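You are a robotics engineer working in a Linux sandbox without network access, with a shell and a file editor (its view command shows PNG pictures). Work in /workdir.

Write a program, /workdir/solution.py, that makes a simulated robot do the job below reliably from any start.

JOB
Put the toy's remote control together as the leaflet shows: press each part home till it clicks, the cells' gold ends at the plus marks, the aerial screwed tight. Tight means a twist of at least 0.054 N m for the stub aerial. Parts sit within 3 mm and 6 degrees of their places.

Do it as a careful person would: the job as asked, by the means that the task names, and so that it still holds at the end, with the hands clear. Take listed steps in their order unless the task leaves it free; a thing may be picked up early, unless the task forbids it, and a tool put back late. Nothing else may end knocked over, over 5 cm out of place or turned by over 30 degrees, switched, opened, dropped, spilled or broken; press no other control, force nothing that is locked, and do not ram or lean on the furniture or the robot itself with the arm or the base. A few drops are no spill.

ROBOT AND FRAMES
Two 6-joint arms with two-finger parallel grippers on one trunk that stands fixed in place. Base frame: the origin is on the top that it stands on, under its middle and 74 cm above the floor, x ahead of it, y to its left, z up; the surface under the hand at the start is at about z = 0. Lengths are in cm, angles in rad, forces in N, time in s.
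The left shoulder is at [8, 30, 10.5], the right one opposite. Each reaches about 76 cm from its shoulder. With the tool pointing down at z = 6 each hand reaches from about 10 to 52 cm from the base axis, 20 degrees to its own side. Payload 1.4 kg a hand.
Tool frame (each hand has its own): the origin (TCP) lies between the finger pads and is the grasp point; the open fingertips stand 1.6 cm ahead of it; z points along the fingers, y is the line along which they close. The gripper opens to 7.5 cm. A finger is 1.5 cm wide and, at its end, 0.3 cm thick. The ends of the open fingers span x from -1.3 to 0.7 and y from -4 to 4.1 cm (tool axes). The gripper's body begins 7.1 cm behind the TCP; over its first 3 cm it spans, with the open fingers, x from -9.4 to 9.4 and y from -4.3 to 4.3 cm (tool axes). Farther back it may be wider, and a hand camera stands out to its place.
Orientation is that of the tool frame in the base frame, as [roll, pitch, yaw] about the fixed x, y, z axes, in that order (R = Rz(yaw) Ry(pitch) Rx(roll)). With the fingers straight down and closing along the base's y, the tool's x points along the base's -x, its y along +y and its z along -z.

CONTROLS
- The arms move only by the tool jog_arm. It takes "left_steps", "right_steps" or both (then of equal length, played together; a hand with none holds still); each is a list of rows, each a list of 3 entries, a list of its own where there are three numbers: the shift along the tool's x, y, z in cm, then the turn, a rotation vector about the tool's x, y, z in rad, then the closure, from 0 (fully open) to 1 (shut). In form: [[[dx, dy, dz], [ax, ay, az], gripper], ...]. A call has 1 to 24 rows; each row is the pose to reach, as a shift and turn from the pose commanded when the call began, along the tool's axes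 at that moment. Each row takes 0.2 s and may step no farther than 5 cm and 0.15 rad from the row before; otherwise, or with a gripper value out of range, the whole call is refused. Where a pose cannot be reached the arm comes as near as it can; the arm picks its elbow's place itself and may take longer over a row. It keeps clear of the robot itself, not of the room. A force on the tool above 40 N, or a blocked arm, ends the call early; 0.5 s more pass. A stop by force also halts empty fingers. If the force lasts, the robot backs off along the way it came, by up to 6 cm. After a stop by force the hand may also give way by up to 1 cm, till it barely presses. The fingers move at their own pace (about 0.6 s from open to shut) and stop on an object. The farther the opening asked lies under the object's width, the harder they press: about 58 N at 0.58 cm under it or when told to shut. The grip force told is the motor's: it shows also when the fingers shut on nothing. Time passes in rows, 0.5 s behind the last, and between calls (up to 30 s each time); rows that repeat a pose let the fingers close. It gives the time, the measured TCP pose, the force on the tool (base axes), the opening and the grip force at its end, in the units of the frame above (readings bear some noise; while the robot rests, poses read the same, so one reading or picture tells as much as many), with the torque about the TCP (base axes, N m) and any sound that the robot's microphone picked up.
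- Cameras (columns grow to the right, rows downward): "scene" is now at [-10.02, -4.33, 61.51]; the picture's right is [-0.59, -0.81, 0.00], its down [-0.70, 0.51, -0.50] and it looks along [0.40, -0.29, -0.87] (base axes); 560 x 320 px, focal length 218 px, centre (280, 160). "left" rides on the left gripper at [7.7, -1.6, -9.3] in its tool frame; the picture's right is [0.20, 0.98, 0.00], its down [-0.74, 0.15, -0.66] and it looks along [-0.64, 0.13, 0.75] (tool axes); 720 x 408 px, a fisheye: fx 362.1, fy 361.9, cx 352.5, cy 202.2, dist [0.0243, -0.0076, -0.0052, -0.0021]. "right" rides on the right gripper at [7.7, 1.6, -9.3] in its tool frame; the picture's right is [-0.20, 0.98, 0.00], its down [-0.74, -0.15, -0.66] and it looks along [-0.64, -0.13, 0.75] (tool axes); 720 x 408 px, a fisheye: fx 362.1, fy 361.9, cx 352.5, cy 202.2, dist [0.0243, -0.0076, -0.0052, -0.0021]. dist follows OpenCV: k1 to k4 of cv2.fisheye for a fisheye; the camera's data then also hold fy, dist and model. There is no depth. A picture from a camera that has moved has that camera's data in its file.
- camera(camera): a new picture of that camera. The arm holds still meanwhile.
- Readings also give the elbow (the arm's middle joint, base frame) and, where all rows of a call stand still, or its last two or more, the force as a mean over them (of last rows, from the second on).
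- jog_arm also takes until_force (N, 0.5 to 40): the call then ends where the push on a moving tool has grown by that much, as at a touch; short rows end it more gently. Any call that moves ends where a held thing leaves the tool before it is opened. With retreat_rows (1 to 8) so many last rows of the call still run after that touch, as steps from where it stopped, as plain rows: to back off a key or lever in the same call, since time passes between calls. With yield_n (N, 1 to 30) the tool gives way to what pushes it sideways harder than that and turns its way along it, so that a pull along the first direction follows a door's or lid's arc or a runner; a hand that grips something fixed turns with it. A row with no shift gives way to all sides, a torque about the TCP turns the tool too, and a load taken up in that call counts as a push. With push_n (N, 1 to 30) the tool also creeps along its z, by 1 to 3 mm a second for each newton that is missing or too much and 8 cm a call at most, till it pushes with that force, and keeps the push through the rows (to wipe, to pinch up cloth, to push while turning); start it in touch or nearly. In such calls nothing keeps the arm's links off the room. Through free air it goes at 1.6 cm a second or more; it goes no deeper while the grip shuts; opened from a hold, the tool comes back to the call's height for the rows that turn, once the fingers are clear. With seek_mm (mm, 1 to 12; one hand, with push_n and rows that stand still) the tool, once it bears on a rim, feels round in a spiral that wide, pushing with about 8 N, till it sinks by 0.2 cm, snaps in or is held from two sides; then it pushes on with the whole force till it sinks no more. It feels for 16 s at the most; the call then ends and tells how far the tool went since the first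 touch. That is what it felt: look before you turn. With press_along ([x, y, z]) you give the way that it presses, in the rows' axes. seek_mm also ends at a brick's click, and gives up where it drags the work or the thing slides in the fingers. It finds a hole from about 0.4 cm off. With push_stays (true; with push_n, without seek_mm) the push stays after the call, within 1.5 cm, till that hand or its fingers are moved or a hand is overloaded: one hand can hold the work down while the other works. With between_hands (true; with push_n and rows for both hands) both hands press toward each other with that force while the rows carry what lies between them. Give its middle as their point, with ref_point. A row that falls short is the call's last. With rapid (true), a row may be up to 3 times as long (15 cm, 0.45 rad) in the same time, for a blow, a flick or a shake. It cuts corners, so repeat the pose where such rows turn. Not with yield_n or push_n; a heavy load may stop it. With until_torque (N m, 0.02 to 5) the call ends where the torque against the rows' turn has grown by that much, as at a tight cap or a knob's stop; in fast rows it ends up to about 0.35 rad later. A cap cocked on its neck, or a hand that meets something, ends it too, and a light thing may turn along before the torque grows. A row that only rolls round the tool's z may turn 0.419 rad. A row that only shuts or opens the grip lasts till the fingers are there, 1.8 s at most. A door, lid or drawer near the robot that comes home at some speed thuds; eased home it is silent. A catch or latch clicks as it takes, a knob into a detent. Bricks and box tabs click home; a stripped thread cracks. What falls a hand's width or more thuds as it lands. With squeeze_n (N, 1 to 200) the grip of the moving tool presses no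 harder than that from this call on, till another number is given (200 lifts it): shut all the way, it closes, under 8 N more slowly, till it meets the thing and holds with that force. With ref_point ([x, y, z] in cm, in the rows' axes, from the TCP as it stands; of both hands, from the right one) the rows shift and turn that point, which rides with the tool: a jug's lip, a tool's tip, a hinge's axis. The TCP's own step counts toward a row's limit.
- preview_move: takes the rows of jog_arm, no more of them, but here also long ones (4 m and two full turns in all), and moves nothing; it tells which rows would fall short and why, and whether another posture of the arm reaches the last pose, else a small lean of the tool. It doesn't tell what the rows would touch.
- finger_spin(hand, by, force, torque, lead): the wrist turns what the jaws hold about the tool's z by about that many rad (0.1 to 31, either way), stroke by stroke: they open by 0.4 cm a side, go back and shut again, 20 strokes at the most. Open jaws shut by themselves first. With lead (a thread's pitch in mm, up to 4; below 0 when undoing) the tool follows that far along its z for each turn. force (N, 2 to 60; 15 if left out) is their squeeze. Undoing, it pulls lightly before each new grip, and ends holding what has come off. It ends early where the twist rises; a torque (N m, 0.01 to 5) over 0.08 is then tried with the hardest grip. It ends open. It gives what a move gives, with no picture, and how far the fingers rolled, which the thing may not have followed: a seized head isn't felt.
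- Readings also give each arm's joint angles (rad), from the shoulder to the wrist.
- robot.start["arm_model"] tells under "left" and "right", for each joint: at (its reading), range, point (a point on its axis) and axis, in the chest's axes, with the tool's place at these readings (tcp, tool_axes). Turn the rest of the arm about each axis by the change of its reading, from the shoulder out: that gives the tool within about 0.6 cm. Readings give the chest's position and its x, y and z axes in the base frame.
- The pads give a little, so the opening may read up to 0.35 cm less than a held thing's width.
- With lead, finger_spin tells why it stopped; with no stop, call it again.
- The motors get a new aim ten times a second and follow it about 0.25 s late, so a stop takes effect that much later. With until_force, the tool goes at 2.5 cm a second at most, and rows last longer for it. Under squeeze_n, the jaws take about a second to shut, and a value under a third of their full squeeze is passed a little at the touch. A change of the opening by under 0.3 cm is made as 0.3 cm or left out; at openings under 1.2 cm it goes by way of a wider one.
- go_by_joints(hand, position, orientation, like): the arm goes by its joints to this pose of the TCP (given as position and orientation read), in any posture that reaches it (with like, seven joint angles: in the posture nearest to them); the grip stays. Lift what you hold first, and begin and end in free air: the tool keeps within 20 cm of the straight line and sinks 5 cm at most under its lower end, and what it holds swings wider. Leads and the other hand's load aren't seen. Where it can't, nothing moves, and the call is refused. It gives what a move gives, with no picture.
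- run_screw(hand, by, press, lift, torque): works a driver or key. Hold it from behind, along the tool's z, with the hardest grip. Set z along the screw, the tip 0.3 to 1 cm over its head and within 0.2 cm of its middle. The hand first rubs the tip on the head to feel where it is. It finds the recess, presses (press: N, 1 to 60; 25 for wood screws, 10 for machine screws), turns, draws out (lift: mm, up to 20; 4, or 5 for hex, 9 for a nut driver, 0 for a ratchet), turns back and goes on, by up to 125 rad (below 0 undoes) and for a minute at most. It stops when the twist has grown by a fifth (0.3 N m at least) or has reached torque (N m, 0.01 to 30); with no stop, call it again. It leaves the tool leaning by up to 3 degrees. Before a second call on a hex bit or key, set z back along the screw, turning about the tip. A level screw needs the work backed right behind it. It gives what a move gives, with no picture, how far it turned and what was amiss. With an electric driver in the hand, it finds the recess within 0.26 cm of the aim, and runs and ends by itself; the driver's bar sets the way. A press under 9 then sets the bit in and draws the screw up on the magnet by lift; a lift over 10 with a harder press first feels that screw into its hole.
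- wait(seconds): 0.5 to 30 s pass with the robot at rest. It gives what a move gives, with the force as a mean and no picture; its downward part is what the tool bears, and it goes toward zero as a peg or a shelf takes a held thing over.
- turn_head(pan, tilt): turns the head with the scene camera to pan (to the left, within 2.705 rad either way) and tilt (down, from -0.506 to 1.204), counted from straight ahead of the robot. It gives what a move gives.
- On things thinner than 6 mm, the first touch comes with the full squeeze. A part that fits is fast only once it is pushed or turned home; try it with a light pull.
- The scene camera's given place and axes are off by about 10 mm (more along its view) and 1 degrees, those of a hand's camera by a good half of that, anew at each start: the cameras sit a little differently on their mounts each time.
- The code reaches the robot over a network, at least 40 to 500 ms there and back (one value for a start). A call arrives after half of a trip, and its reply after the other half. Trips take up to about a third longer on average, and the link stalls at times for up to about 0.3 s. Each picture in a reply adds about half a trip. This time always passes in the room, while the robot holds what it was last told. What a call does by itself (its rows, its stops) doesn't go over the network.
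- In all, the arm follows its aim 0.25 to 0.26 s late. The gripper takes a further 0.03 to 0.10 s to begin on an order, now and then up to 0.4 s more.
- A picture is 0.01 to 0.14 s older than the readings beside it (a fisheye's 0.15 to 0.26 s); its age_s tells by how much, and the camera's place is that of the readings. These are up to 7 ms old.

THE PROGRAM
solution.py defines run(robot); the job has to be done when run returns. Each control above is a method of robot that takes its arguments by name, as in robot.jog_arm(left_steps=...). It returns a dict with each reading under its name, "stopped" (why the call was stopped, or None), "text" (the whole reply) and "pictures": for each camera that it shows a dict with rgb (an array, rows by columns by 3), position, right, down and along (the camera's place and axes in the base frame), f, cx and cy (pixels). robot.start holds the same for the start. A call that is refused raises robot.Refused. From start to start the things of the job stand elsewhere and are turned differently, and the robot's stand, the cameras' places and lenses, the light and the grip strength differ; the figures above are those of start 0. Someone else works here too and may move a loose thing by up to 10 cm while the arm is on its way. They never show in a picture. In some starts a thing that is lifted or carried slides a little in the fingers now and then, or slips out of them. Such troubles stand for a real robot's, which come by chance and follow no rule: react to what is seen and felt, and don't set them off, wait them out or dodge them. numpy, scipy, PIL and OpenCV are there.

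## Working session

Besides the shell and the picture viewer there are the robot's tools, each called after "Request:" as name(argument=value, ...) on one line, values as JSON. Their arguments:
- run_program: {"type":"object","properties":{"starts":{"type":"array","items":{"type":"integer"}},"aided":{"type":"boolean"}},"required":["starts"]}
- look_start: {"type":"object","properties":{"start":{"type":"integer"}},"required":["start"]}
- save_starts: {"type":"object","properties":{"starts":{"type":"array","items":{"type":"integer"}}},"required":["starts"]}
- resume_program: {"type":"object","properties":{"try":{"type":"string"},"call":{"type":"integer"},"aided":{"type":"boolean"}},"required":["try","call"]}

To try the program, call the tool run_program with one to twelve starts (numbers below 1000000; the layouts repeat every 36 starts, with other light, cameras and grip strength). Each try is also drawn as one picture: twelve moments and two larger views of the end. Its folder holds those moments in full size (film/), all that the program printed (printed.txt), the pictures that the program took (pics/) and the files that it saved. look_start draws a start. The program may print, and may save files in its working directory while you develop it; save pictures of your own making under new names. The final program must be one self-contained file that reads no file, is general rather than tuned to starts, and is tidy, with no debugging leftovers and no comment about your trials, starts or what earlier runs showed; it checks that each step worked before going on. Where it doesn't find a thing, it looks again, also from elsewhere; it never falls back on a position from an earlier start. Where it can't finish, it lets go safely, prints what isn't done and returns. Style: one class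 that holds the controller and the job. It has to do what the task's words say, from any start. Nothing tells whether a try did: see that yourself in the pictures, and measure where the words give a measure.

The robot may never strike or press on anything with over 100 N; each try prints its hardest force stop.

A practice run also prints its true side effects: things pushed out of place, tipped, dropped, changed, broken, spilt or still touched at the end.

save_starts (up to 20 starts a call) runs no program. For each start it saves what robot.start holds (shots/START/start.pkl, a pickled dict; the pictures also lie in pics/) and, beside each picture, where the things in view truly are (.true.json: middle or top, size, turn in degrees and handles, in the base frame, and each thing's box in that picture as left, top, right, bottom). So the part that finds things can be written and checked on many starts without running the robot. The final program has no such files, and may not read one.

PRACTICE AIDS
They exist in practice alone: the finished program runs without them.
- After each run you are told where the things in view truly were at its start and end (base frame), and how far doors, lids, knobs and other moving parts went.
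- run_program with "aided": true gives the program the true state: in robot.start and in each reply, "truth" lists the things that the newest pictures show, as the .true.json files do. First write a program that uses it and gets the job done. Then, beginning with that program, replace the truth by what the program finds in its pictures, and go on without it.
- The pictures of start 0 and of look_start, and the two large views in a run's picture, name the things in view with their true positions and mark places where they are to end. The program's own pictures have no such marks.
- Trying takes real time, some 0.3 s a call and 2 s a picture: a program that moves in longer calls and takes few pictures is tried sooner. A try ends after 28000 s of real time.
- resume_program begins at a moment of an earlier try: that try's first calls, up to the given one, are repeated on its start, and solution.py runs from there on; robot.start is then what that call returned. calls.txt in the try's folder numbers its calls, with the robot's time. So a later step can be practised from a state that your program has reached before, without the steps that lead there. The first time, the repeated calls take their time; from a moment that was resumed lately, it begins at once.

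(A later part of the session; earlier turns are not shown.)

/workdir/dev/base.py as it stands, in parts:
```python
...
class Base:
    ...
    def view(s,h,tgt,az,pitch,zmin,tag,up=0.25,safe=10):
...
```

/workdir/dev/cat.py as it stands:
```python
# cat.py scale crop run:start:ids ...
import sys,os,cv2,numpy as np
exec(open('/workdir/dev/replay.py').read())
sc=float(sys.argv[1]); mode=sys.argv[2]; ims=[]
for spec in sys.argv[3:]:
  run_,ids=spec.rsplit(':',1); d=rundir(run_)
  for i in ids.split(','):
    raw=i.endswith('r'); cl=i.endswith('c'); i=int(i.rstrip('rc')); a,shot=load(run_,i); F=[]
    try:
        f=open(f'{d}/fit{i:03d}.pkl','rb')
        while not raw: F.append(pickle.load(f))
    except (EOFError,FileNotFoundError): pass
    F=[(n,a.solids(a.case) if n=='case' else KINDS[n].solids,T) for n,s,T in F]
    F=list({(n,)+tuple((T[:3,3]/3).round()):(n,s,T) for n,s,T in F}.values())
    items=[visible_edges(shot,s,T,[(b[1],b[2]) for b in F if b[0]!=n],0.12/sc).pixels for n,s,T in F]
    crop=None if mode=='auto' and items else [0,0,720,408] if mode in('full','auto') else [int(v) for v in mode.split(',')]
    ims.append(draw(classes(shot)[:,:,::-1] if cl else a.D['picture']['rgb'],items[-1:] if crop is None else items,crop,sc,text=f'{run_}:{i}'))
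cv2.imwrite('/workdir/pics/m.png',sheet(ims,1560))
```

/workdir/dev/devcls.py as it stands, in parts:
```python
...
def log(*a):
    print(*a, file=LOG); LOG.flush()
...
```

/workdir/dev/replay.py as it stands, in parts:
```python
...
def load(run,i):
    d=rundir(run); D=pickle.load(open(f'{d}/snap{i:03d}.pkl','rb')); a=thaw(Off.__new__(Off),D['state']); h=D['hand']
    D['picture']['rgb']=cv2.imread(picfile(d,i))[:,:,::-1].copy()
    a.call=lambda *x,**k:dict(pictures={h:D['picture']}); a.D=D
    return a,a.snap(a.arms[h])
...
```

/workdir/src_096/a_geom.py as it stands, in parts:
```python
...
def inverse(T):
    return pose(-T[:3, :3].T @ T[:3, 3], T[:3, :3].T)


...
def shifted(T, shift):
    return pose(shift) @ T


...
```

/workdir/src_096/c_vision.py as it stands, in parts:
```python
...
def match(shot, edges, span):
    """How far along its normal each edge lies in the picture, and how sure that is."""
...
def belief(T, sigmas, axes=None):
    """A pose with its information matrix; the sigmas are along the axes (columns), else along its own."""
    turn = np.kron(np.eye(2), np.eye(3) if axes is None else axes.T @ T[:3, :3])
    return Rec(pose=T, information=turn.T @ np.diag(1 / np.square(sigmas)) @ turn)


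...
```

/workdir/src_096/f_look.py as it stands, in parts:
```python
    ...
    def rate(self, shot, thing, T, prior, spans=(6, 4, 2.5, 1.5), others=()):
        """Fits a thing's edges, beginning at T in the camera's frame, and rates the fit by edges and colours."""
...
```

View /workdir/pics/m.png

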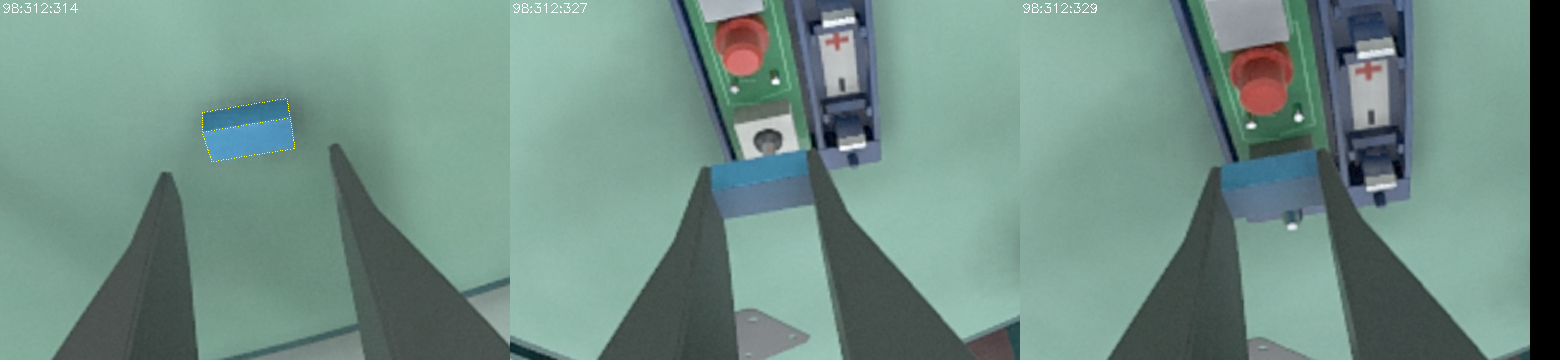

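```bash
cd /workdir && export OMP_NUM_THREADS=1; python - <<'E'
import glob,re,collections,numpy as np
R=collections.defaultdict(list)
for f in sorted(glob.glob('runs/0[89]*_start*/log.txt')):
    seq=[]
    for l in open(f):
        if l.startswith('   grip') or l.startswith('STEP'): seq=[]; 
        m=re.match(r' held (\d+) (.*?) \((True,)?\) q([\d.]+) s([\d.-]+) n(\d+)',l)
        if m:
            c,n,w,q,s,k=m.groups(); q=float(q); s=float(s)
            if not seq or seq[-1][0]!=c: seq.append([c,0,0]); R[n].append((f[5:8]+':'+f[14:17],seq,len(seq)-1))
            seq[-1][2 if w else 1]=q
for n,L in R.items():
    # after the approach: best narrow quality among the first four pictures of a carry
    firsts=[(r,seq) for r,seq,k in L if k==0]
    v=sorted((max(max(x[1],x[2] if x[2]>0.55 else 0) for x in seq[:4]),r,seq[0][0]) for r,seq in firsts)
    print(n,len(v),v[:6])
E
python - <<'E'
exec(open('/workdir/dev/replay.py').read())
for i in (327,329,333):
    a,shot=load('98:312',i); arm=shot.arm; part=arm.held; view=inverse(arm.mount); axes=view[:3,:3]; T=view@part.in_tool
    out=[]
    for dx in (-0.8,-0.6,-0.4,-0.2,0,0.2,0.4):
        G=shifted(T,axes@(dx,0,0)); r=a.rate(shot,part,G,belief(G,[0.15,0.06,0.02,0.008,0.008,0.012],axes),(4,2.5,1.5))
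        out.append(f'{dx}: q{r.quality:.2f} s{r.score:.2f} x{(axes.T@(r.pose-T)[:3,3])[0]:.2f}')
    print(i,*out,sep=' | ')
E
```

```text
board 99 [(0.71, '087:243', '275'), (0.73, '082:231', '164'), (0.76, '080:208', '98'), (0.76, '081:219', '146'), (0.76, '082:238', '102'), (0.77, '084:248', '120')]
switch 187 [(0.5, '082:230', '135'), (0.56, '084:248', '214'), (0.61, '082:230', '223'), (0.63, '086:243', '273'), (0.65, '089:270', '289'), (0.65, '089:272', '178')]
button 93 [(0.64, '080:214', '286'), (0.7, '092:281', '289'), (0.72, '081:224', '227'), (0.73, '082:229', '313'), (0.73, '082:234', '279'), (0.73, '092:285', '293')]
module 101 [(0.16, '098:312', '327'), (0.6, '092:278', '695'), (0.7, '082:233', '340'), (0.73, '089:269', '387'), (0.73, '092:278', '957'), (0.75, '081:218', '347')]
face cover 90 [(0.67, '081:218', '381'), (0.7, '097:305', '347'), (0.71, '081:217', '394'), (0.71, '082:230', '371'), (0.71, '089:265', '407'), (0.71, '097:302', '383')]
knob 183 [(0.55, '084:244', '491'), (0.61, '082:234', '400'), (0.61, '084:248', '555'), (0.62, '089:266', '462'), (0.63, '080:215', '802'), (0.63, '081:216', '437')]
aerial 89 [(0.67, '097:302', '493'), (0.72, '084:242', '731'), (0.72, '098:317', '473'), (0.73, '082:237', '464'), (0.74, '082:230', '489'), (0.75, '081:216', '475')]
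cell 179 [(0.59, '080:214', '831'), (0.59, '089:264', '1096'), (0.6, '092:281', '1063'), (0.6, '092:283', '797'), (0.62, '084:248', '937'), (0.63, '098:314', '961')]
battery cover 96 [(0.81, '082:229', '955'), (0.86, '084:249', '914'), (0.87, '097:301', '1023'), (0.88, '089:274', '1286'), (0.88, '097:304', '970'), (0.91, '081:222', '945')]
327 | -0.8: q0.00 s-0.47 x-0.86 | -0.6: q0.00 s-0.24 x-0.59 | -0.4: q0.88 s0.16 x-0.30 | -0.2: q0.88 s0.16 x-0.30 | 0: q0.02 s0.18 x-0.01 | 0.2: q0.05 s0.17 x0.13 | 0.4: q0.08 s0.13 x0.47
329 | -0.8: q0.29 s-0.27 x-0.65 | -0.6: q0.29 s-0.26 x-0.65 | -0.4: q0.48 s0.14 x-0.34 | -0.2: q0.49 s0.14 x-0.34 | 0: q0.07 s0.14 x0.12 | 0.2: q0.05 s0.14 x0.14 | 0.4: q0.12 s0.11 x0.43
333 | -0.8: q0.00 s-0.26 x-0.81 | -0.6: q0.47 s0.10 x-0.54 | -0.4: q0.47 s0.10 x-0.54 | -0.2: q0.02 s0.16 x-0.29 | 0: q0.09 s0.14 x-0.04 | 0.2: q0.12 s0.11 x0.23 | 0.4: q0.40 s0.06 x0.51
```

```bash
cd /workdir && awk '/^STEP 15/{f=1} f' runs/098_start313/log.txt | grep -E "STEP|DONE|ALSO|TROUBLE|truth|drop|shoved|heard|plan c|hold c|pull" | cut -c1-170 | head -50
```

```text
STEP 15 cell CHECKPOINT 844
   plan c846 ('cell', 'left', (2.5801971328305298), (0.0), ([24.,  0.]))
   hold c859 [0.06, -0.07, 0.06] [-0.2, -0.2, 0.1]
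   plan c870 ('cell', 'right', (0.2879079714047539), (0.0), None)
   hold c885 [-0.06, -0.1, 0.05] [-0.2, -0.2, -0.5]
      truth [([-2.77, -1.8, 1.9], [1.0, 2.8], -1, 16), ([2.78, -1.89, 1.4], [0.6, 2.1], 0, 2)]
   pull c907 ((1.1), [(0.36), (0.74)])
   !! c919 None ['heard: snap']
DONE cell calls 78 cpu 10 t 1405 [([-2.82, -1.9, 1.9], [0.9, 2.9], 0, 22), ([2.81, -1.84, 1.4], [0.6, 2.1], 0, 2)]
   ALSO [([0.02, 1.22, 1.9], [1.2, 2.7], 0, 0)] [([4.13, 1.21, 3.9], [3.3, 4.5], 6, 0), ([-4.03, 1.14, 3.9], [3.3, 4.5], 135, 0)] [([0.0, 3.4], 0)]
STEP 16 battery cover CHECKPOINT 922
   plan c925 ('battery cover', 'right', (0.6100195362218166), (0.0), None)
   hold c940 [0.01, -0.01, 0.12] [0.1, -0.2, -0.1]
      truth [([0.2, -1.91, 2.6], [1.7, 3.4], 0, 4)]
   drop c956 0.12
   TROUBLE c975 the battery cover does not sit home
   shoved c993 right [([0.09, -6.38, 0.6], [0.0, 1.2], 0, 180)]
   shoved c1008 left [([-0.19, -6.32, 0.6], [0.0, 1.2], 0, 180)]
   shoved c1020 left [([-0.19, -6.32, 0.6], [0.0, 1.2], 0, 180)]
   TROUBLE c1034 the battery cover does not sit home
   shoved c1055 right [([-0.33, -6.46, 0.6], [0.0, 1.2], -1, 180)]
   shoved c1069 left [([-0.69, -6.44, 0.6], [0.0, 1.2], -1, 180)]
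   shoved c1085 left [([-0.77, -6.5, 0.6], [0.0, 1.2], -1, 180)]
   TROUBLE c1104 the battery cover does not sit home
   plan c1110 ('battery cover', 'left', (1.2035034597756669), (2.587099704086522e-08), None)
   hold c1122 [0.03, 0.05, 0.08] [0.4, 0.3, 0.2]
      truth [([-0.04, -2.38, 2.7], [2.0, 3.3], 0, 180)]
      truth [([-0.0, -1.89, 2.7], [2.0, 3.4], 0, 180)]
   drop c1138 0.05
   TROUBLE c1140 the battery cover has not dropped onto its pins
      at drop:1961 < lay_on:1944 < bring:2388 < fit_part:2469
   pull c1144 ((1.37), [(0.3), (0.82)])
   plan c1156 ('case', 'right', (2.938862406295853), (4.736744367055979e-05), ([18., -6.]))
   hold c1172 [-0.06, -0.1, -0.01] [0.1, -0.3, -0.0]
   plan c1182 ('case', 'right', (2.265345377748137), (4.736744367055979e-05), None)
   hold c1195 [-0.0, 0.05, 0.02] [-0.1, 0.1, 0.1]
   plan c1207 ('battery cover', 'left', (1.4757682156726437), (2.6497484959484338e-05), None)
   hold c1223 [0.12, 0.02, -0.25] [0.0, -0.6, 0.1]
      truth [([0.1, -2.2, 2.7], [2.0, 3.4], -179, 179)]
      truth [([0.1, -1.9, 2.8], [1.9, 3.7], -180, 178)]
      truth [([0.1, -1.9, 2.8], [2.0, 3.6], -180, 178)]
      truth [([0.0, -1.9, 2.7], [2.0, 3.4], -180, 179)]
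      truth [([0.1, -1.6, 3.3], [2.6, 3.9], -178, 180)]
      truth [([0.0, -1.6, 3.3], [2.6, 3.9], -179, 180)]
      truth [([0.2, -1.7, 3.3], [2.6, 3.9], -180, 180)]
      truth [([0.0, -1.7, 3.3], [2.6, 3.9], -180, 180)]
      truth [([0.2, -1.4, 3.2], [2.6, 3.9], -180, 178)]
      truth [([0.2, -1.6, 3.2], [2.6, 3.9], -180, 179)]
      truth [([-0.2, -2.0, 2.8], [1.9, 3.7], -180, 178)]
      truth [([0.0, -2.0, 2.8], [1.9, 3.6], -180, 178)]
```

```bash
cd /workdir && export OMP_NUM_THREADS=1; sed -n '/hold c940/,/TROUBLE c975/p' runs/098_start313/log.txt | grep -v "^ loc" | cut -c1-150; sed -n '952,962p' runs/098_start313/calls.txt | tr '\n' ';'; echo; grep -h -B3 -A1 "   drop c" runs/09[278]*/log.txt runs/089*/log.txt | grep -E "drop c|grip c" | awk '/drop/{printf "%s ", $3} /grip/{printf "(%s) ", $3}'; ls runs/098_start313/snap9[5-6]*; python dev/cat.py 1.05 120,0,600,300 98:313:953r,956r,959r
```

```text
   hold c940 [0.01, -0.01, 0.12] [0.1, -0.2, -0.1]
 held 943 battery cover () q0.90 s0.55 n205 d [-0.11, -0.02, 0.01] [-0.8, -1.2, 0.6] open 2.3
 held 943 battery cover (True,) q0.74 s0.57 n211 d [0.88, 0.15, -0.44] [-3.3, -2.4, 0.3] open 2.3
   miss c943 [-0.25, -0.06, 0.79] [0.1, -1.1, -1.2]
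 held 947 battery cover () q0.94 s0.55 n199 d [-0.04, -0.01, -0.0] [0.2, 0.2, 0.0] open 2.3
   miss c947 [0.19, 0.06, -0.19] [0.0, 0.1, 0.3]
 held 949 battery cover () q0.92 s0.53 n208 d [-0.01, 0.0, 0.01] [-0.3, -0.1, -0.0] open 2.3
   miss c949 [0.18, -0.09, 0.51] [-0.2, 0.0, 0.3]
 held 951 battery cover () q0.95 s0.55 n210 d [0.01, 0.0, -0.01] [-0.1, 0.1, 0.0] open 2.3
   miss c951 [-0.0, -0.04, 0.09] [0.0, 0.1, -0.0]
   touch c953 0.09 -1.89 1.69 0.03 0.14 179.88 F -0.3 1.1 3.8 o 2.3
 held 954 battery cover () q0.89 s0.56 n208 d [-0.02, -0.0, -0.0] [0.1, -0.3, -0.0] open 2.3
   miss c954 [-0.07, -0.03, 0.53] [-0.1, -0.1, -0.0]
   TAP c954 0.07 -1.89 1.73 -0.05 -0.14 179.99 F -0.3 1.1 3.8 o 2.3
      truth [([0.2, -1.91, 2.6], [1.7, 3.4], 0, 4)]
   drop c956 0.12
   grip c958 0.0 42.4 [-0.2, -0.1, 1.8]
   tips c967 [-0.06, 0.17, -0.71] [-0.5, 0.1, 0.0]
   tips c969 [-0.07, -0.04, -0.89] [0.0, 0.0, 0.0]
   touch c971 -0.26 -1.73 1.91 -179.28 -0.1 0.01 F 0.3 1.5 3.9 o 0.0
   press c972 -0.36 -1.8 1.75 -179.26 0.19 0.12 F -0.3 1.2 10.5 o 0.0
   press c973 -0.24 -1.75 1.88 -179.0 -0.12 0.12 F -0.1 0.2 3.5 o 0.0
   TROUBLE c975 the battery cover does not sit home
952 1446.8 s jog_arm;953 1448.6 s jog_arm;954 1448.8 s camera;955 1450.2 s jog_arm;956 1450.3 s camera;957 1451.5 s jog_arm;958 1452.5 s jog_arm;959 1454.0 s jog_arm;960 1455.0 s jog_arm;961 1455.2 s camera;962 1456.4 s jog_arm;
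0.52 0.35 0.41 0.46 0.41 0.43 0.22 (0.0) 0.21 (0.0) 0.41 0.38 0.39 0.72 0.3 (0.0) 0.09 (0.0) 0.05 (2.27) 0.5 0.48 0.7 0.33 0.28 (0.0) 0.55 0.64 0.21 (0.0) 0.12 (0.0) 0.05 (2.24) -0.14 (2.24) -0.12 (2.24) 0.02 (2.24) 0.07 (2.27) 0.51 0.44 0.47 0.06 (2.26) 0.22 (0.0) 0.6 0.52 0.53 0.21 (0.0) 0.27 (0.0) 0.39 0.54 0.46 0.71 0.39 0.31 0.46 0.31 0.4 -0.07 (2.26) 0.62 0.15 (0.0) runs/098_start313/snap951.pkl
runs/098_start313/snap954.pkl
runs/098_start313/snap956.pkl
runs/098_start313/snap961.pkl
runs/098_start313/snap964.pkl
runs/098_start313/snap967.pkl
runs/098_start313/snap969.pklTraceback (most recent call last):
  File "/workdir/dev/cat.py", line 8, in <module>
    raw=i.endswith('r'); cl=i.endswith('c'); i=int(i.rstrip('rc')); a,shot=load(run_,i); F=[]
                                                                           ~~~~^^^^^^^^
  File "<string>", line 16, in load
FileNotFoundError: [Errno 2] No such file or directory: '/workdir/runs/098_start313/snap953.pkl'
```

```bash
cd /workdir && export OMP_NUM_THREADS=1; python dev/cat.py 0.8 120,0,600,330 98:313:954r,956r,961r,969r; for f in runs/0[89]*/log.txt; do grep -A1 "   drop c" $f | grep -q "grip c[0-9]* 0.0" && echo "${f:5:3}:${f:14:3} $(grep -B1 -A1 '   drop c' $f | grep -E 'truth|drop|grip' | sed 's/ *truth//; s/grip c[0-9]*//; s/\[-*[0-9.]*, -*[0-9.]*, -*[0-9.]*\]$//' | tr -s ' ' | tr '\n' ' ' | cut -c1-130) => $(awk '/^STEP 16/{f=1} f&&/TROUBLE/{n++} END{print n+0}' $f)"; done
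```

```text
080:206  [([0.02, -1.86, 2.3], [1.7, 3.0], -180, 2)]  drop c1050 0.24  0.0 34.6   => 0
080:207  [([-0.09, -1.92, 2.6], [1.9, 3.3], 0, 2)]  drop c996 0.26  0.0 38.1   => 0
080:211  [([-0.04, -1.86, 2.3], [1.6, 3.0], 0, 1)]  drop c943 0.14  0.0 39.7   => 0
080:214  [([0.12, -1.94, 2.3], [1.7, 3.0], -180, 1)]  drop c966 0.19  0.0 42.7   => 0
081:216  [([0.08, -1.94, 2.4], [1.7, 3.2], -180, 1)]  drop c829 0.3  0.0 44.5   => 0
082:229  [([-0.03, -1.94, 2.5], [1.7, 3.2], 0, 1)]  drop c976 0.27  0.0 40.6   => 0
082:230  [([0.05, -1.82, 2.4], [1.6, 3.2], 179, 2)]  drop c940 0.25  0.0 38.3   => 0
082:235  [([-0.06, -1.92, 2.4], [1.7, 3.1], -180, 3)]  drop c911 0.21  0.0 44.3   => 0
084:248  [([0.0, -1.92, 2.3], [1.6, 3.1], -180, 1)]  drop c1080 0.25  0.0 34.7   => 0
089:275  [([0.1, -1.92, 2.7], [1.8, 3.6], -180, 2)]  drop c984 0.15  0.0 45.4   => 0
092:284  [([0.04, -1.92, 2.4], [1.7, 3.1], 0, 2)]  drop c911 0.22  0.0 39.1   => 0
092:285  [([0.1, -1.91, 2.4], [1.7, 3.1], 0, 1)]  drop c1248 0.21  0.0 34.3   => 0
097:302  [([-0.01, -1.88, 2.4], [1.7, 3.1], -180, 4)]  drop c950 0.3  0.0 38.8   => 0
097:303  [([-0.05, -1.84, 2.2], [1.5, 3.0], 0, 2)]  drop c1089 0.09  0.0 37.1   => 1
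097:308  [([0.03, -1.98, 2.3], [1.6, 3.1], -180, 2)]  drop c1007 0.28  0.0 40.0   => 0
097:311  [([0.03, -1.9, 2.4], [1.8, 3.1], 0, 1)]  drop c945 0.21  0.0 45.1   => 0
098:313  [([0.2, -1.91, 2.6], [1.7, 3.4], 0, 4)]  drop c956 0.12  0.0 42.4   [([-0.0, -1.89, 2.7], [2.0, 3.4], 0, 180)]  drop c1138 0.05   => 8
098:317  [([-0.11, -1.86, 2.6], [2.0, 3.3], 0, 0)]  drop c913 0.06  2.26 57.5   [([0.05, -1.84, 2.4], [1.8, 3.1], -179, 0)]  drop c973 0.2 => 1
098:321  [([0.08, -1.9, 2.2], [1.5, 2.9], -180, 2)]  drop c987 0.21  0.0 35.9   => 0
098:322  [([0.14, -1.91, 2.4], [1.7, 3.1], -180, 2)]  drop c959 0.27  0.0 42.2   => 0
```

View /workdir/pics/m.png

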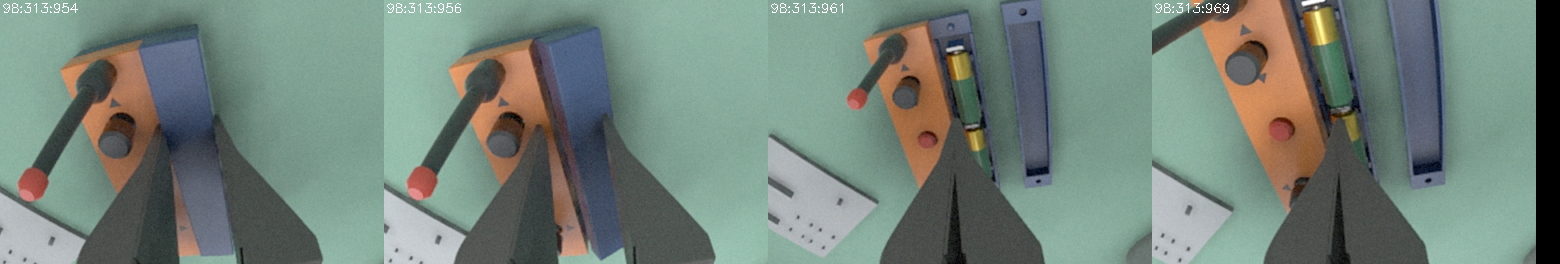

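```bash
cd /workdir && cmp solution.py clean_096.py && echo same && wc solution.py && ls src && ls -d try* runs* 2>/dev/null | tail -5; ls
```

```text
same
  2554  16596 135102 solution.py
a_geom.py
b_parts.py
c_vision.py
d_arm.py
e_motion.py
f_look.py
g_plan.py
h_handle.py
i_find.py
j_job.py
runs
clean_061.py
clean_085.py
clean_096.py
dev
final.sh
mk.sh
pics
runs
shots
solution.py
src
src_042
src_045
src_047
src_048
src_061
src_072
src_078
src_081
src_084
src_092
src_096
start0
```

```bash
cd /workdir && cat src/h_handle.py
```

```text
    # ------------------------------------------------------------ picking and placing

    def aim(self, arm, point, **view):
        """Points a hand's camera at a spot, with the fingers out of the way; tells whether that could be done."""
        if arm.closure > 0.8 and arm.held is None:
            self.set_opening(arm, 3)
        tool = self.vantage(arm, point, **view)
        if tool is None:
            return False
        try:
            self.travel(arm, tool)
        except RuntimeError:
            return False
        return True

    def touch(self, arm, force=2.5, rows=6):
        """Creeps straight down till the tool bears with that force."""
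        self.case.group = None
        for push in (force, force + 1):
            self.jog(arm, [np.zeros(6)] * rows, True, push_n=push, press_along=(-self.tool(arm)[2, :3]).tolist())
            if self.reading[arm.hand + "_ft_force"][2] > 0.8 * force:
                break

    def bear(self, arm, start, end, turn=0.0):
        """Takes the downward force at the fingertips from start to end, and turns them clockwise about the upright.

        Each joint is aimed as far beyond its place as the force will bend it, so that the push stays straight.
        """
        self.case.group, tool = None, self.tool(arm)
        tips = pose(carry(tool, (0.05, 0, TIP)))
        shares = np.r_[np.linspace(0, 1, max(5, int(turn / 0.125) + 2)), 1, 1]
        turns = np.array([flat(0, 0, 0, -turn * share) for share in shares])
        joints = backward(arm, tips @ turns @ inverse(tips) @ tool)
        joints -= [(start + share * (end - start)) * jacobian(arm, posture, tips[:3, 3])[2] / STIFFNESS
                   for share, posture in zip(shares, joints)]
        poses = forward(arm, joints - arm.bias)
        return self.jog(arm, [offset(poses[0], row) for row in poses[1:]], True)

    def press(self, arm, forces, lowest=-np.inf):
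        """Presses harder and harder on what the tool touches, and eases off again.

        It ends at a click, or where the fingertips sink below the lowest height in the case, having slid off.
        """
        load = 0
        for force in forces:
            load = force if self.bear(arm, load, force) else 0
            if self.clicked or not load or self.lowest_tip(arm, self.case.pose) + GIVE * load < lowest:
                break
        if load:
            self.bear(arm, load, 0)

    def lowest_tip(self, arm, frame=np.eye(4)):
        corners = [(x, side * (self.opening(arm) / 2 + 0.15), TIP) for x in (-0.3, 0.7) for side in (1, -1)]
        return carry(inverse(frame) @ self.tool(arm), corners)[:, 2].min()

    def sight(self, shot, thing):
        """Finds a thing anew, keeping the turn that the plan counts on."""
        before, name = thing.pose, thing.name
        if self.locate(shot, thing, anywhere=True) is None or thing.name != name:
            raise RuntimeError(f"the {name} is not where it was")
        turn = yaw_of(thing.pose) - yaw_of(before)
        period = thing.kind.period
        self.put(thing, thing.pose @ flat(0, 0, 0, (wrap(turn, period) if period else 0) - turn))

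    def pick(self, thing, plan):
        """Takes a thing. A touch on the ground beside it tells how far along the line of sight it lies."""
        arm, hold = plan.arm, plan.hold
        self.set_opening(arm, plan.opening)
        support = self.support(thing, thing.pose[:2, 3])
        back, feels = not support.raised, hold.feels and support.firm
        self.travel(arm, withdrawn(thing.pose @ plan.approach, thing.kind.lift, back))
        planned = thing.pose
        for height in (2.2, 0.2 if feels else 0.0):
            shot = self.snap(arm)
            self.sight(shot, thing)
            if np.linalg.norm(offset(planned, thing.pose) * (1, 1, 0, 0, 0, 6)) > 2.5:
                raise RuntimeError(f"the {thing.name} has been moved")
            self.move(arm, withdrawn(thing.pose @ plan.approach, height, back), within=0.15)
        if feels:
            self.touch(arm)
            higher = self.lowest_tip(arm) - hold.ground - thing.pose[2, 3]
            self.trace("floor", higher)
            if higher > 1.1:
                raise RuntimeError(f"the fingers met something beside the {thing.name}")
            sight = thing.pose[:3, 3] - shot.camera[:3, 3]
            self.put(thing, shifted(thing.pose, sight * higher / min(sight[2], -3)))
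            self.move(arm, thing.pose @ plan.approach, within=0.15)
        thing.handled = True
        self.grip(arm, GRIP)
        in_tool = inverse(self.tool(arm)) @ thing.pose
        self.trace("hold", offset(inverse(hold.tool), in_tool))
        if abs(arm.span - hold.width + 0.1) > min(0.35, hold.width / 2):
            raise RuntimeError(f"the grip on the {thing.name} failed")
        ideal = inverse(hold.tool)
        slip = np.r_[(in_tool - ideal)[:3, 3], rotvec(in_tool[:3, :3] @ ideal[:3, :3].T)] * (1, 0, 1, 0, 1, 0)
        arm.held, thing.holder, thing.group = thing, arm.hand, None
        thing.in_tool = thing.anchor = pose(ideal[:3, 3] + slip[:3], rotation(slip[3:]) @ ideal[:3, :3])
        if thing.astray and self.sticks(arm):
            self.leave_stuck(arm)
            raise RuntimeError(f"the {thing.name} sticks in the case")
        thing.astray = self.clicked = False
        self.rise(arm, 4.5, back)

    def sticks(self, arm):
        """Tells whether the part in the fingers is lodged in the case, by a light pull."""
        place, spot = arm.held.place, carry(inverse(self.case.pose) @ self.tool(arm), arm.held.in_tool[:3, 3])
        inside = place is not None and self.beyond(self.case, carry(self.case.pose, spot)) < 0
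        return inside and spot[2] < place.pose[2, 3] + place.rim + 0.6 and self.lifts_case(arm, spot)

    def lifts_case(self, arm, spot, back=False):
        """Lifts the hand a little; if that spot of the case comes along, lowers both again."""
        start = self.tool(arm)
        self.move(arm, withdrawn(start, 1.3, back), within=0.2)
        shot = self.masked(self.snap(arm), self.case)
        along, behind = inverse(start @ arm.mount) @ self.case.pose, inverse(shot.camera) @ self.case.pose
        fits = [self.rate(shot, self.case, T, belief(T, [0.5] * 3 + [0.08] * 3), (10, 6, 4, 2.5, 1.5))
                for T in (along, behind)]
        best = max(fits, key=lambda result: result.quality)
        gone = carry(inverse(best.pose) @ along, spot)[2] - spot[2]
        self.trace("pull", (round(gone, 2), [round(result.quality, 2) for result in fits]))
        if best.quality < 0.45 or gone > 0.6:
            return False
        self.move(arm, start, within=0.4)
        return True

    def leave_stuck(self, arm):
        part = arm.held
        self.let_go(arm, 0.45)
        part.seated = inverse(self.case.pose) @ part.pose
        reshape(part, upright(part.name))

    def set_down(self, arm, goal):
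        """Sets the part in the fingers on the table."""
        part = arm.held
        tool = goal @ inverse(part.in_tool)
        self.travel(arm, shifted(tool, 4.5 * EZ))
        self.move(arm, shifted(tool, 0.7 * EZ))
        self.touch(arm)
        self.let_go(arm, min(1.2, GRASPS[part.name][0].spare))
        self.rise(arm, part.kind.lift)

    def check_held(self, shot, carried):
        """Measures how the part sits in the fingers; one that has been carried may have slid.

        A long part fits well even then, so it is sought more widely for as long as it stands out from the case. A true
        slide shows as a shift in the picture; a fit that differs in depth alone is a false one.
        """
        part = shot.arm.held
        result = self.measure_held(shot)
        long, high = part.kind.high[0] > 2, self.height(shot.arm, np.eye(4)) > 4.5
        if long and high or (long or carried) and result.merit < 1.2:
            wider = self.measure_held(shot, True)
            sight, slide = unit(result.pose[:3, 3]), (wider.pose - result.pose)[:3, 3]
            shows = abs(sight @ slide) < 1.5 * np.linalg.norm(np.cross(sight, slide)) + 0.2
            if shows and wider.merit > result.merit + 0.15 and wider.quality > 0.55:
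                result, part.anchor = wider, shot.arm.mount @ wider.pose
        part.in_tool = shot.arm.mount @ result.pose

    def compare(self, arm, seat, carried=False):
        """How far the part in the fingers is from a pose in the case's frame, by one picture of both."""
        shot = self.snap(arm)
        if self.locate(shot, self.case, anywhere=True) is None:
            raise RuntimeError("the case is not where it was")
        self.check_held(shot, carried)
        miss = offset(self.case.pose @ seat, self.tool(arm) @ arm.held.in_tool)
        self.trace("miss", miss)
        return miss

    def stroke(self, arm, goal, lift=1.6, aside=(0, 0)):
        """Lifts the tool and lowers it to the goal, from that far aside.

        The joints' friction acts alike in every stroke, so it cancels in one that follows another.
        """
        start = self.tool(arm)
        top = pose((*goal[:2, 3] + aside, max(goal[2, 3] + lift, start[2, 3])), goal[:3, :3])
        raised = pose((*start[:2, 3], top[2, 3]), start[:3, :3])
        poses = np.vstack([[start], glide(start, raised, 2), glide(raised, top, 3), glide(top, goal, 6), [goal]])
        joints = backward(arm, poses)
        if leeway(arm, joints).min() < -0.01:
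            raise RuntimeError("a pose is out of reach")
        poses = forward(arm, joints - arm.bias)
        self.jog(arm, [offset(poses[0], row) for row in poses[1:]], True)

    def steer(self, arm, seat, tolerance, tries):
        """Brings the part in the fingers to a pose in the case's frame."""
        for _ in range(tries):
            (self.move if tolerance > 0.3 else self.stroke)(arm, self.case.pose @ seat @ inverse(arm.held.in_tool))
            if self.off_by(arm.held, self.compare(arm, seat, True)) < tolerance:
                return

    def off_by(self, part, miss):
        return np.hypot(miss[0], abs(miss[1]) + part.kind.high[0] * abs(miss[5]))

    def learn_depth(self, arm, excess):
        """The part bore on something that much earlier than expected: it lies farther along the line of sight."""
        part = arm.held
        sight = part.in_tool[:3, 3] - arm.mount[:3, 3]
        part.in_tool = part.anchor = shifted(part.in_tool, sight * excess / -(self.tool(arm)[2, :3] @ sight))

    def height(self, arm, seat):
        """How far the part in the fingers is above its seat, by the last picture and the readings since."""
        return offset(self.case.pose @ seat, self.tool(arm) @ arm.held.in_tool)[2]

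    def approach(self, arm, place, seat):
        """Brings the part in the fingers to just above its place."""
        above = shifted(seat, (0, 1.5 * (place.name == "face cover"), 4.5))
        for _ in range(3):
            self.travel(arm, self.case.pose @ above @ inverse(arm.held.in_tool))
            if np.linalg.norm(self.compare(arm, above, True)[:2]) < 2:
                break
        self.steer(arm, shifted(seat, (place.rim + 1.4) * EZ), 0.5, 3)
        self.steer(arm, shifted(seat, (place.rim + 0.35) * EZ), 0.12, 3)

    def tap(self, arm, seat, shift, aside=(0, 0)):
        """Sets the part in the fingers lightly on the case, that far from its seat, and tells where it has landed."""
        self.stroke(arm, self.case.pose @ seat @ pose(shift) @ inverse(arm.held.in_tool), aside=aside)
        self.touch(arm, 3.5)
        return self.compare(arm, seat)

    def insert(self, arm, place, seat):
        """Taps the part on its place till it sinks onto its pins, and presses it.

        The picture tells little of a small part's depth; its landings beside the pins do. A part that lands on the
        same spot wherever it is aimed is led there by its pins. The aerial is on its stud once the thread holds it.
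        """
        part, small, threaded = arm.held, arm.held.kind.high[0] < 2, place.name == "aerial"
        spots = lattice(np.eye(3), (0.4, 0.4, 0), (16, 16, 0))
        odds = (1 + (spots ** 2).sum(1) / 0.15 ** 2) ** -2.5
        if place.spot is None:
            beside = 0.45 * part.in_tool[1, :3] * (1, 1, 0) + (place.rim - 0.2) * EZ
            self.learn_depth(arm, np.clip(self.tap(arm, seat, beside)[2] - place.rim, -0.3, 0.6))
        level, taps, doubted = place.rim - 0.2, [], not small
        while len(taps) < 12:
            if threaded:
                if self.sticks(arm):
                    return
                self.stroke(arm, self.case.pose @ shifted(seat, (place.rim + 0.35) * EZ) @ inverse(part.in_tool))
            aim = spots[(np.exp(-((spots[:, None] - spots) ** 2).sum(2) / 0.1 ** 2) @ odds).argmax()]
            miss = self.tap(arm, seat, aim + min(level, place.rim) * EZ)
            level = miss[2]
            taps.append((aim[:2], miss[:2]))
            aims, landings = np.linalg.norm(np.ptp(taps[-4:], axis=0), axis=1)
            if len(taps) > 3 and aims > 0.2 and landings < 0.1:
                self.learn_depth(arm, level - place.entered + 0.15)
                level = place.entered - 0.15
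            promising = level < place.entered or np.linalg.norm(miss[:2] - aim[:2]) < 0.1
            if promising and not self.clicked:
                self.press(arm, place.pushes[:1 if len(taps) < 4 or np.linalg.norm(miss[:2]) > 0.15 else 3])
            if promising and not (self.clicked or threaded):
                sunk = self.height(arm, seat) < place.entered
                if not sunk:
                    level = self.compare(arm, seat)[2]
                    sunk = level < place.entered
                if sunk:
                    self.press(arm, place.pushes[1:])
                    if doubted or place.spot is None:
                        return
                    doubted = True
                    if not self.clicked:
                        level = self.compare(arm, seat)[2]
            if self.clicked:
                return
            for spot, share in ((miss, 0.75), (aim, 0.3)):
                odds *= 1 - share * np.exp(-(((spots[:, :2] - spot[:2]) ** 2).sum(1) / 0.11 ** 2) ** 2)
            if small:
                excess = np.clip(0.7 * (level - place.rim), -0.1 - 0.25 * (level < place.entered), 0.3)
                self.learn_depth(arm, excess)
                level -= excess
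        raise RuntimeError(f"the {part.name} does not go onto its pins")

    def lay_on(self, arm, place, seat):
        """Lays the battery cover over its pins, as deep as the face cover lets the fingers go, and drops it on them.

        It comes down at a slant and meets the face cover's side, which sets it straight.
        """
        part, height = arm.held, place.rim
        for tries in range(14):
            inward = -0.15 if height > place.rim + 0.45 else 0.15
            miss = self.tap(arm, seat, (0, inward, place.rim) @ seat[:3, :3], -0.8 * self.case.pose[:2, 1])
            height = miss[2]
            if height < place.rim + 0.2 + 0.02 * tries and self.off_by(part, miss) < 0.08 + 0.01 * tries:
                return self.drop(arm)
        raise RuntimeError("the battery cover does not go onto its pins")

    def drop(self, arm):
        """Opens the fingers a little. A part that stays on top of its pins would topple, so it is gripped again."""
        part = arm.held
        self.let_go(arm, 0.45)
        shot = self.snap(arm)
        guesses = [inverse(shot.camera) @ shifted(part.pose, -depth * EZ) for depth in (0, 0.5)]
        fits = [self.rate(shot, part, T, belief(T, (0.02, 0.05, 0.3, 0.01, 0.01, 0.005)), others=self.remote_in(shot))
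                for T in guesses]
        sunk = -offset(guesses[0], max(fits, key=lambda result: result.merit).pose)[2]
        self.trace("drop", round(sunk, 2))
        if sunk < 0.3:
            self.grip(arm, GRIP)
            if arm.span > 0.5:
                arm.held, part.holder = part, arm.hand
                raise RuntimeError(f"the {part.name} has not dropped onto its pins")

    def clear_rim(self, arm):
        """Lifts the fingertips over the case's rim, since they would jam in it if they opened there."""
        lack = RIM + 0.25 - self.lowest_tip(arm, self.case.pose)
        if lack > 0.1:
            self.move(arm, shifted(self.tool(arm), lack * EZ), within=0.1)

    def unwedge(self, arm, place):
        """Lifts the opened fingers off a cell. One may stay wedged beside the face cover, till they open wider."""
        for _ in range(3):
            wedged = self.lifts_case(arm, place.pose[:3, 3])
            self.set_opening(arm, self.opening(arm) + 0.45)
            if not wedged:
                return

    def let_go(self, arm, extra=0.7):
        part = arm.held
        self.put(part, self.tool(arm) @ part.in_tool)
        opening = min(self.opening(arm) + extra, 7.5)
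        for _ in range(3):
            if self.set_opening(arm, opening) and self.opening(arm) > opening - 0.3:
                break
        arm.held = part.holder = part.group = None

    # ------------------------------------------------------------ working with shut fingertips

    def harmless(self, place=None):
        """The things of the remote that the fingertips may come near: the low ones and the one on that place."""
        return [t for t in self.remote() if t.place is place or t.name not in ("aerial", "knob", "switch")]

    def hover(self, tools, extra, skip, gap=0.0):
        """Brings the fingertips over the handiest of some tool poses in the case's frame; gives the arm and pose."""
        costs = np.add([self.awkwardness(arm, self.case.pose @ tools, gap, skip) for arm in self.arms.values()], extra)
        if not np.isfinite(np.min(costs)):
            raise RuntimeError("no hand gets there")
        hand, way = np.unravel_index(np.argmin(costs), np.shape(costs))
        arm = self.arms[HANDS[hand]]
        self.set_opening(arm, gap)
        self.travel(arm, shifted(self.case.pose @ tools[way], 4.5 * EZ))
        self.sight(self.snap(arm), self.case)
        self.move(arm, shifted(self.case.pose @ tools[way], 2.2 * EZ))
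        return arm, tools[way]

    def push_home(self, place):
        """Presses a part that lies on its place."""
        yaws = np.add.outer((0, PI), (0, 0.2, -0.2)).ravel() if place.gap else ROUND
        if place.name == "cell":
            yaws = np.r_[yaws, -ROUND[1:6]]
        ways = np.array([(yaw, pitch) for yaw in yaws for pitch in (0, 0.15, -0.15, 0.35, -0.35)])
        tools = np.array([flat(*place.spot) @ poke(*way) for way in ways])
        arm, tool = self.hover(tools, abs(np.sin(ways)) @ (2, 5), self.harmless(place), place.gap)
        for tries in range(6):
            self.stroke(arm, shifted(self.case.pose @ tool, 0.9 * EZ), 1.2)
            self.sight(self.snap(arm), self.case)
            miss = offset(self.case.pose @ tool, self.tool(arm))
            self.trace("tips", miss)
            if np.linalg.norm(miss[:2]) < 0.12 + 0.02 * tries:
                break
        self.touch(arm)
        self.press(arm, PUSHES, place.spot[2] - 0.3)
        self.rise(arm, 4.5)

    def shove(self, spot, heading):
        """Sweeps the fingertips level up to a spot of the remote's outline, which pushes in what stands out there."""
        ways = np.array([(yaw, back, side) for yaw in (PI, PI / 2, -PI / 2) for back in (0, 0.2, 0.4, 0.6)
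                         for side in (0, 0.25, -0.25, 0.5, -0.5)])
        tools = np.array([flat(*spot, heading) @ pose(-1.6 * EX, -back * EY) @ pose(turn=side * EX) @ poke(yaw, 0)
                          for yaw, back, side in ways])
        ahead, skip = rotation(heading * EZ)[:, 0], self.harmless()
        ends = [self.awkwardness(arm, self.case.pose @ shifted(tools, 1.85 * ahead), 0.0, skip)
                for arm in self.arms.values()]
        arm, tool = self.hover(tools, ends + abs(ways[:, 1:]).sum(1), skip)
        self.sight(self.snap(arm), self.case)
        self.move(arm, self.case.pose @ tool, within=0.15)
        self.case.group = None
        self.move(arm, self.case.pose @ shifted(tool, 1.85 * ahead), 0.3)
        self.move(arm, self.case.pose @ shifted(tool, 0.5 * ahead), within=0.6)
        self.rise(arm, 4.5)

    def square_up(self):
        """Pushes the battery cover flush with the face cover's ends and side, so that it drops onto its pins.

        A side that no hand gets to is left out.
        """
        for spot, heading in (((7.5, -0.8, 2.05), PI), ((-7.5, -0.8, 2.05), 0), ((0, -3.1, 2.05), PI / 2)):
            try:
                self.shove(spot, heading)
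            except RuntimeError as trouble:
                self.trace("left out", trouble)
                self.free_hands()

    # ------------------------------------------------------------ the aerial's thread

    def on_stud(self, yaw):
        """The tool with its fingertips around the aerial's foot; at yaw 0 they flare away from the knob beside it."""
        return self.case.pose @ flat(STUD, BOARD_ROW) @ grasp(0, 3.4, yaw)

    def sweep(self, arm):
        """The first and the last yaw of the longest clockwise stroke that the arm can make on the aerial."""
        yaws = np.arange(1.8, -1.9, -0.2)
        costs = self.awkwardness(arm, np.array([self.on_stud(yaw) for yaw in yaws]), 2.0, self.remote(), 1.5)
        spans = [(yaws[a], yaws[b]) for a in range(len(yaws)) for b in range(a, min(a + 13, len(yaws)))
                 if (costs[a:b + 1] < 1.3).all()]
        return max(spans, key=lambda span: span[0] - span[1] - 0.002 * abs(sum(span)), default=(yaws[0], yaws[0]))

    def regrip(self, arm):
        """Takes the aerial's foot anew, at the beginning of a stroke."""
        yaw = self.sweep(arm)[0]
        self.set_opening(arm, 2.0)
        self.move(arm, pose((*self.tool(arm)[:2, 3], self.on_stud(yaw)[2, 3] + 1.2), self.tool(arm)[:3, :3]), within=1)
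        self.move(arm, shifted(self.on_stud(yaw), 1.2 * EZ), within=0.3)
        self.sight(self.snap(arm), self.case)
        self.move(arm, self.on_stud(yaw), within=0.15)
        self.grip(arm, GRIP)
        if abs(self.opening(arm) - 1.28) > 0.25:
            raise RuntimeError("the fingers missed the aerial")

    def twist(self, arm):
        return np.mean([self.call("wait", seconds=0.5)[arm.hand + "_torque"][2] for _ in range(8)])

    def run_down(self, arm):
        """Turns the aerial down its thread in long strokes till near the end, and reads the twist that this takes."""
        thread = self.thread
        while thread.left > 0.1:
            start, case = yaw_of(self.tool(arm)), yaw_of(self.case.pose)
            span = -yaw_of(inverse(self.on_stud(self.sweep(arm)[1])) @ self.tool(arm))
            self.bear(arm, 0, 10)
            self.bear(arm, 10, 10, min(max(span, 0.4), 2.4, thread.left + 0.1))
            turn = wrap(start - yaw_of(self.tool(arm)))
            thread.left -= turn
            if thread.left < 6 or not thread.twists:
                thread.twists.append(self.twist(arm))
            self.bear(arm, 10, 0)
            self.regrip(arm)
            dragged = wrap(case - yaw_of(self.case.pose))
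            thread.left = thread.left + dragged if dragged < 0.5 * turn + 0.1 else 0
        self.trace("free", np.round(thread.twists, 3))

    def screw_tight(self, arm):
        """Turns the aerial in short steps till it is tight, and gives the twist beyond that of the free thread.

        The hand bears down meanwhile, which keeps the case from turning along.
        """
        most, case = 0, yaw_of(self.case.pose)
        for _ in range(12):
            span = -yaw_of(inverse(self.on_stud(self.sweep(arm)[1])) @ self.tool(arm))
            self.bear(arm, 0, 19)
            for _ in range(int(np.clip(span / 0.12, 3, 6))):
                self.bear(arm, 19, 19, 0.12)
                most = max(most, self.twist(arm) - np.median(self.thread.twists))
                self.trace("twist", round(most, 3))
                if most > 1.5 * TIGHT:
                    break
            self.bear(arm, 19, 0)
            if most > 1.5 * TIGHT:
                break
            self.regrip(arm)
            if wrap(case - yaw_of(self.case.pose)) > 0.3:
                break
        return most
```

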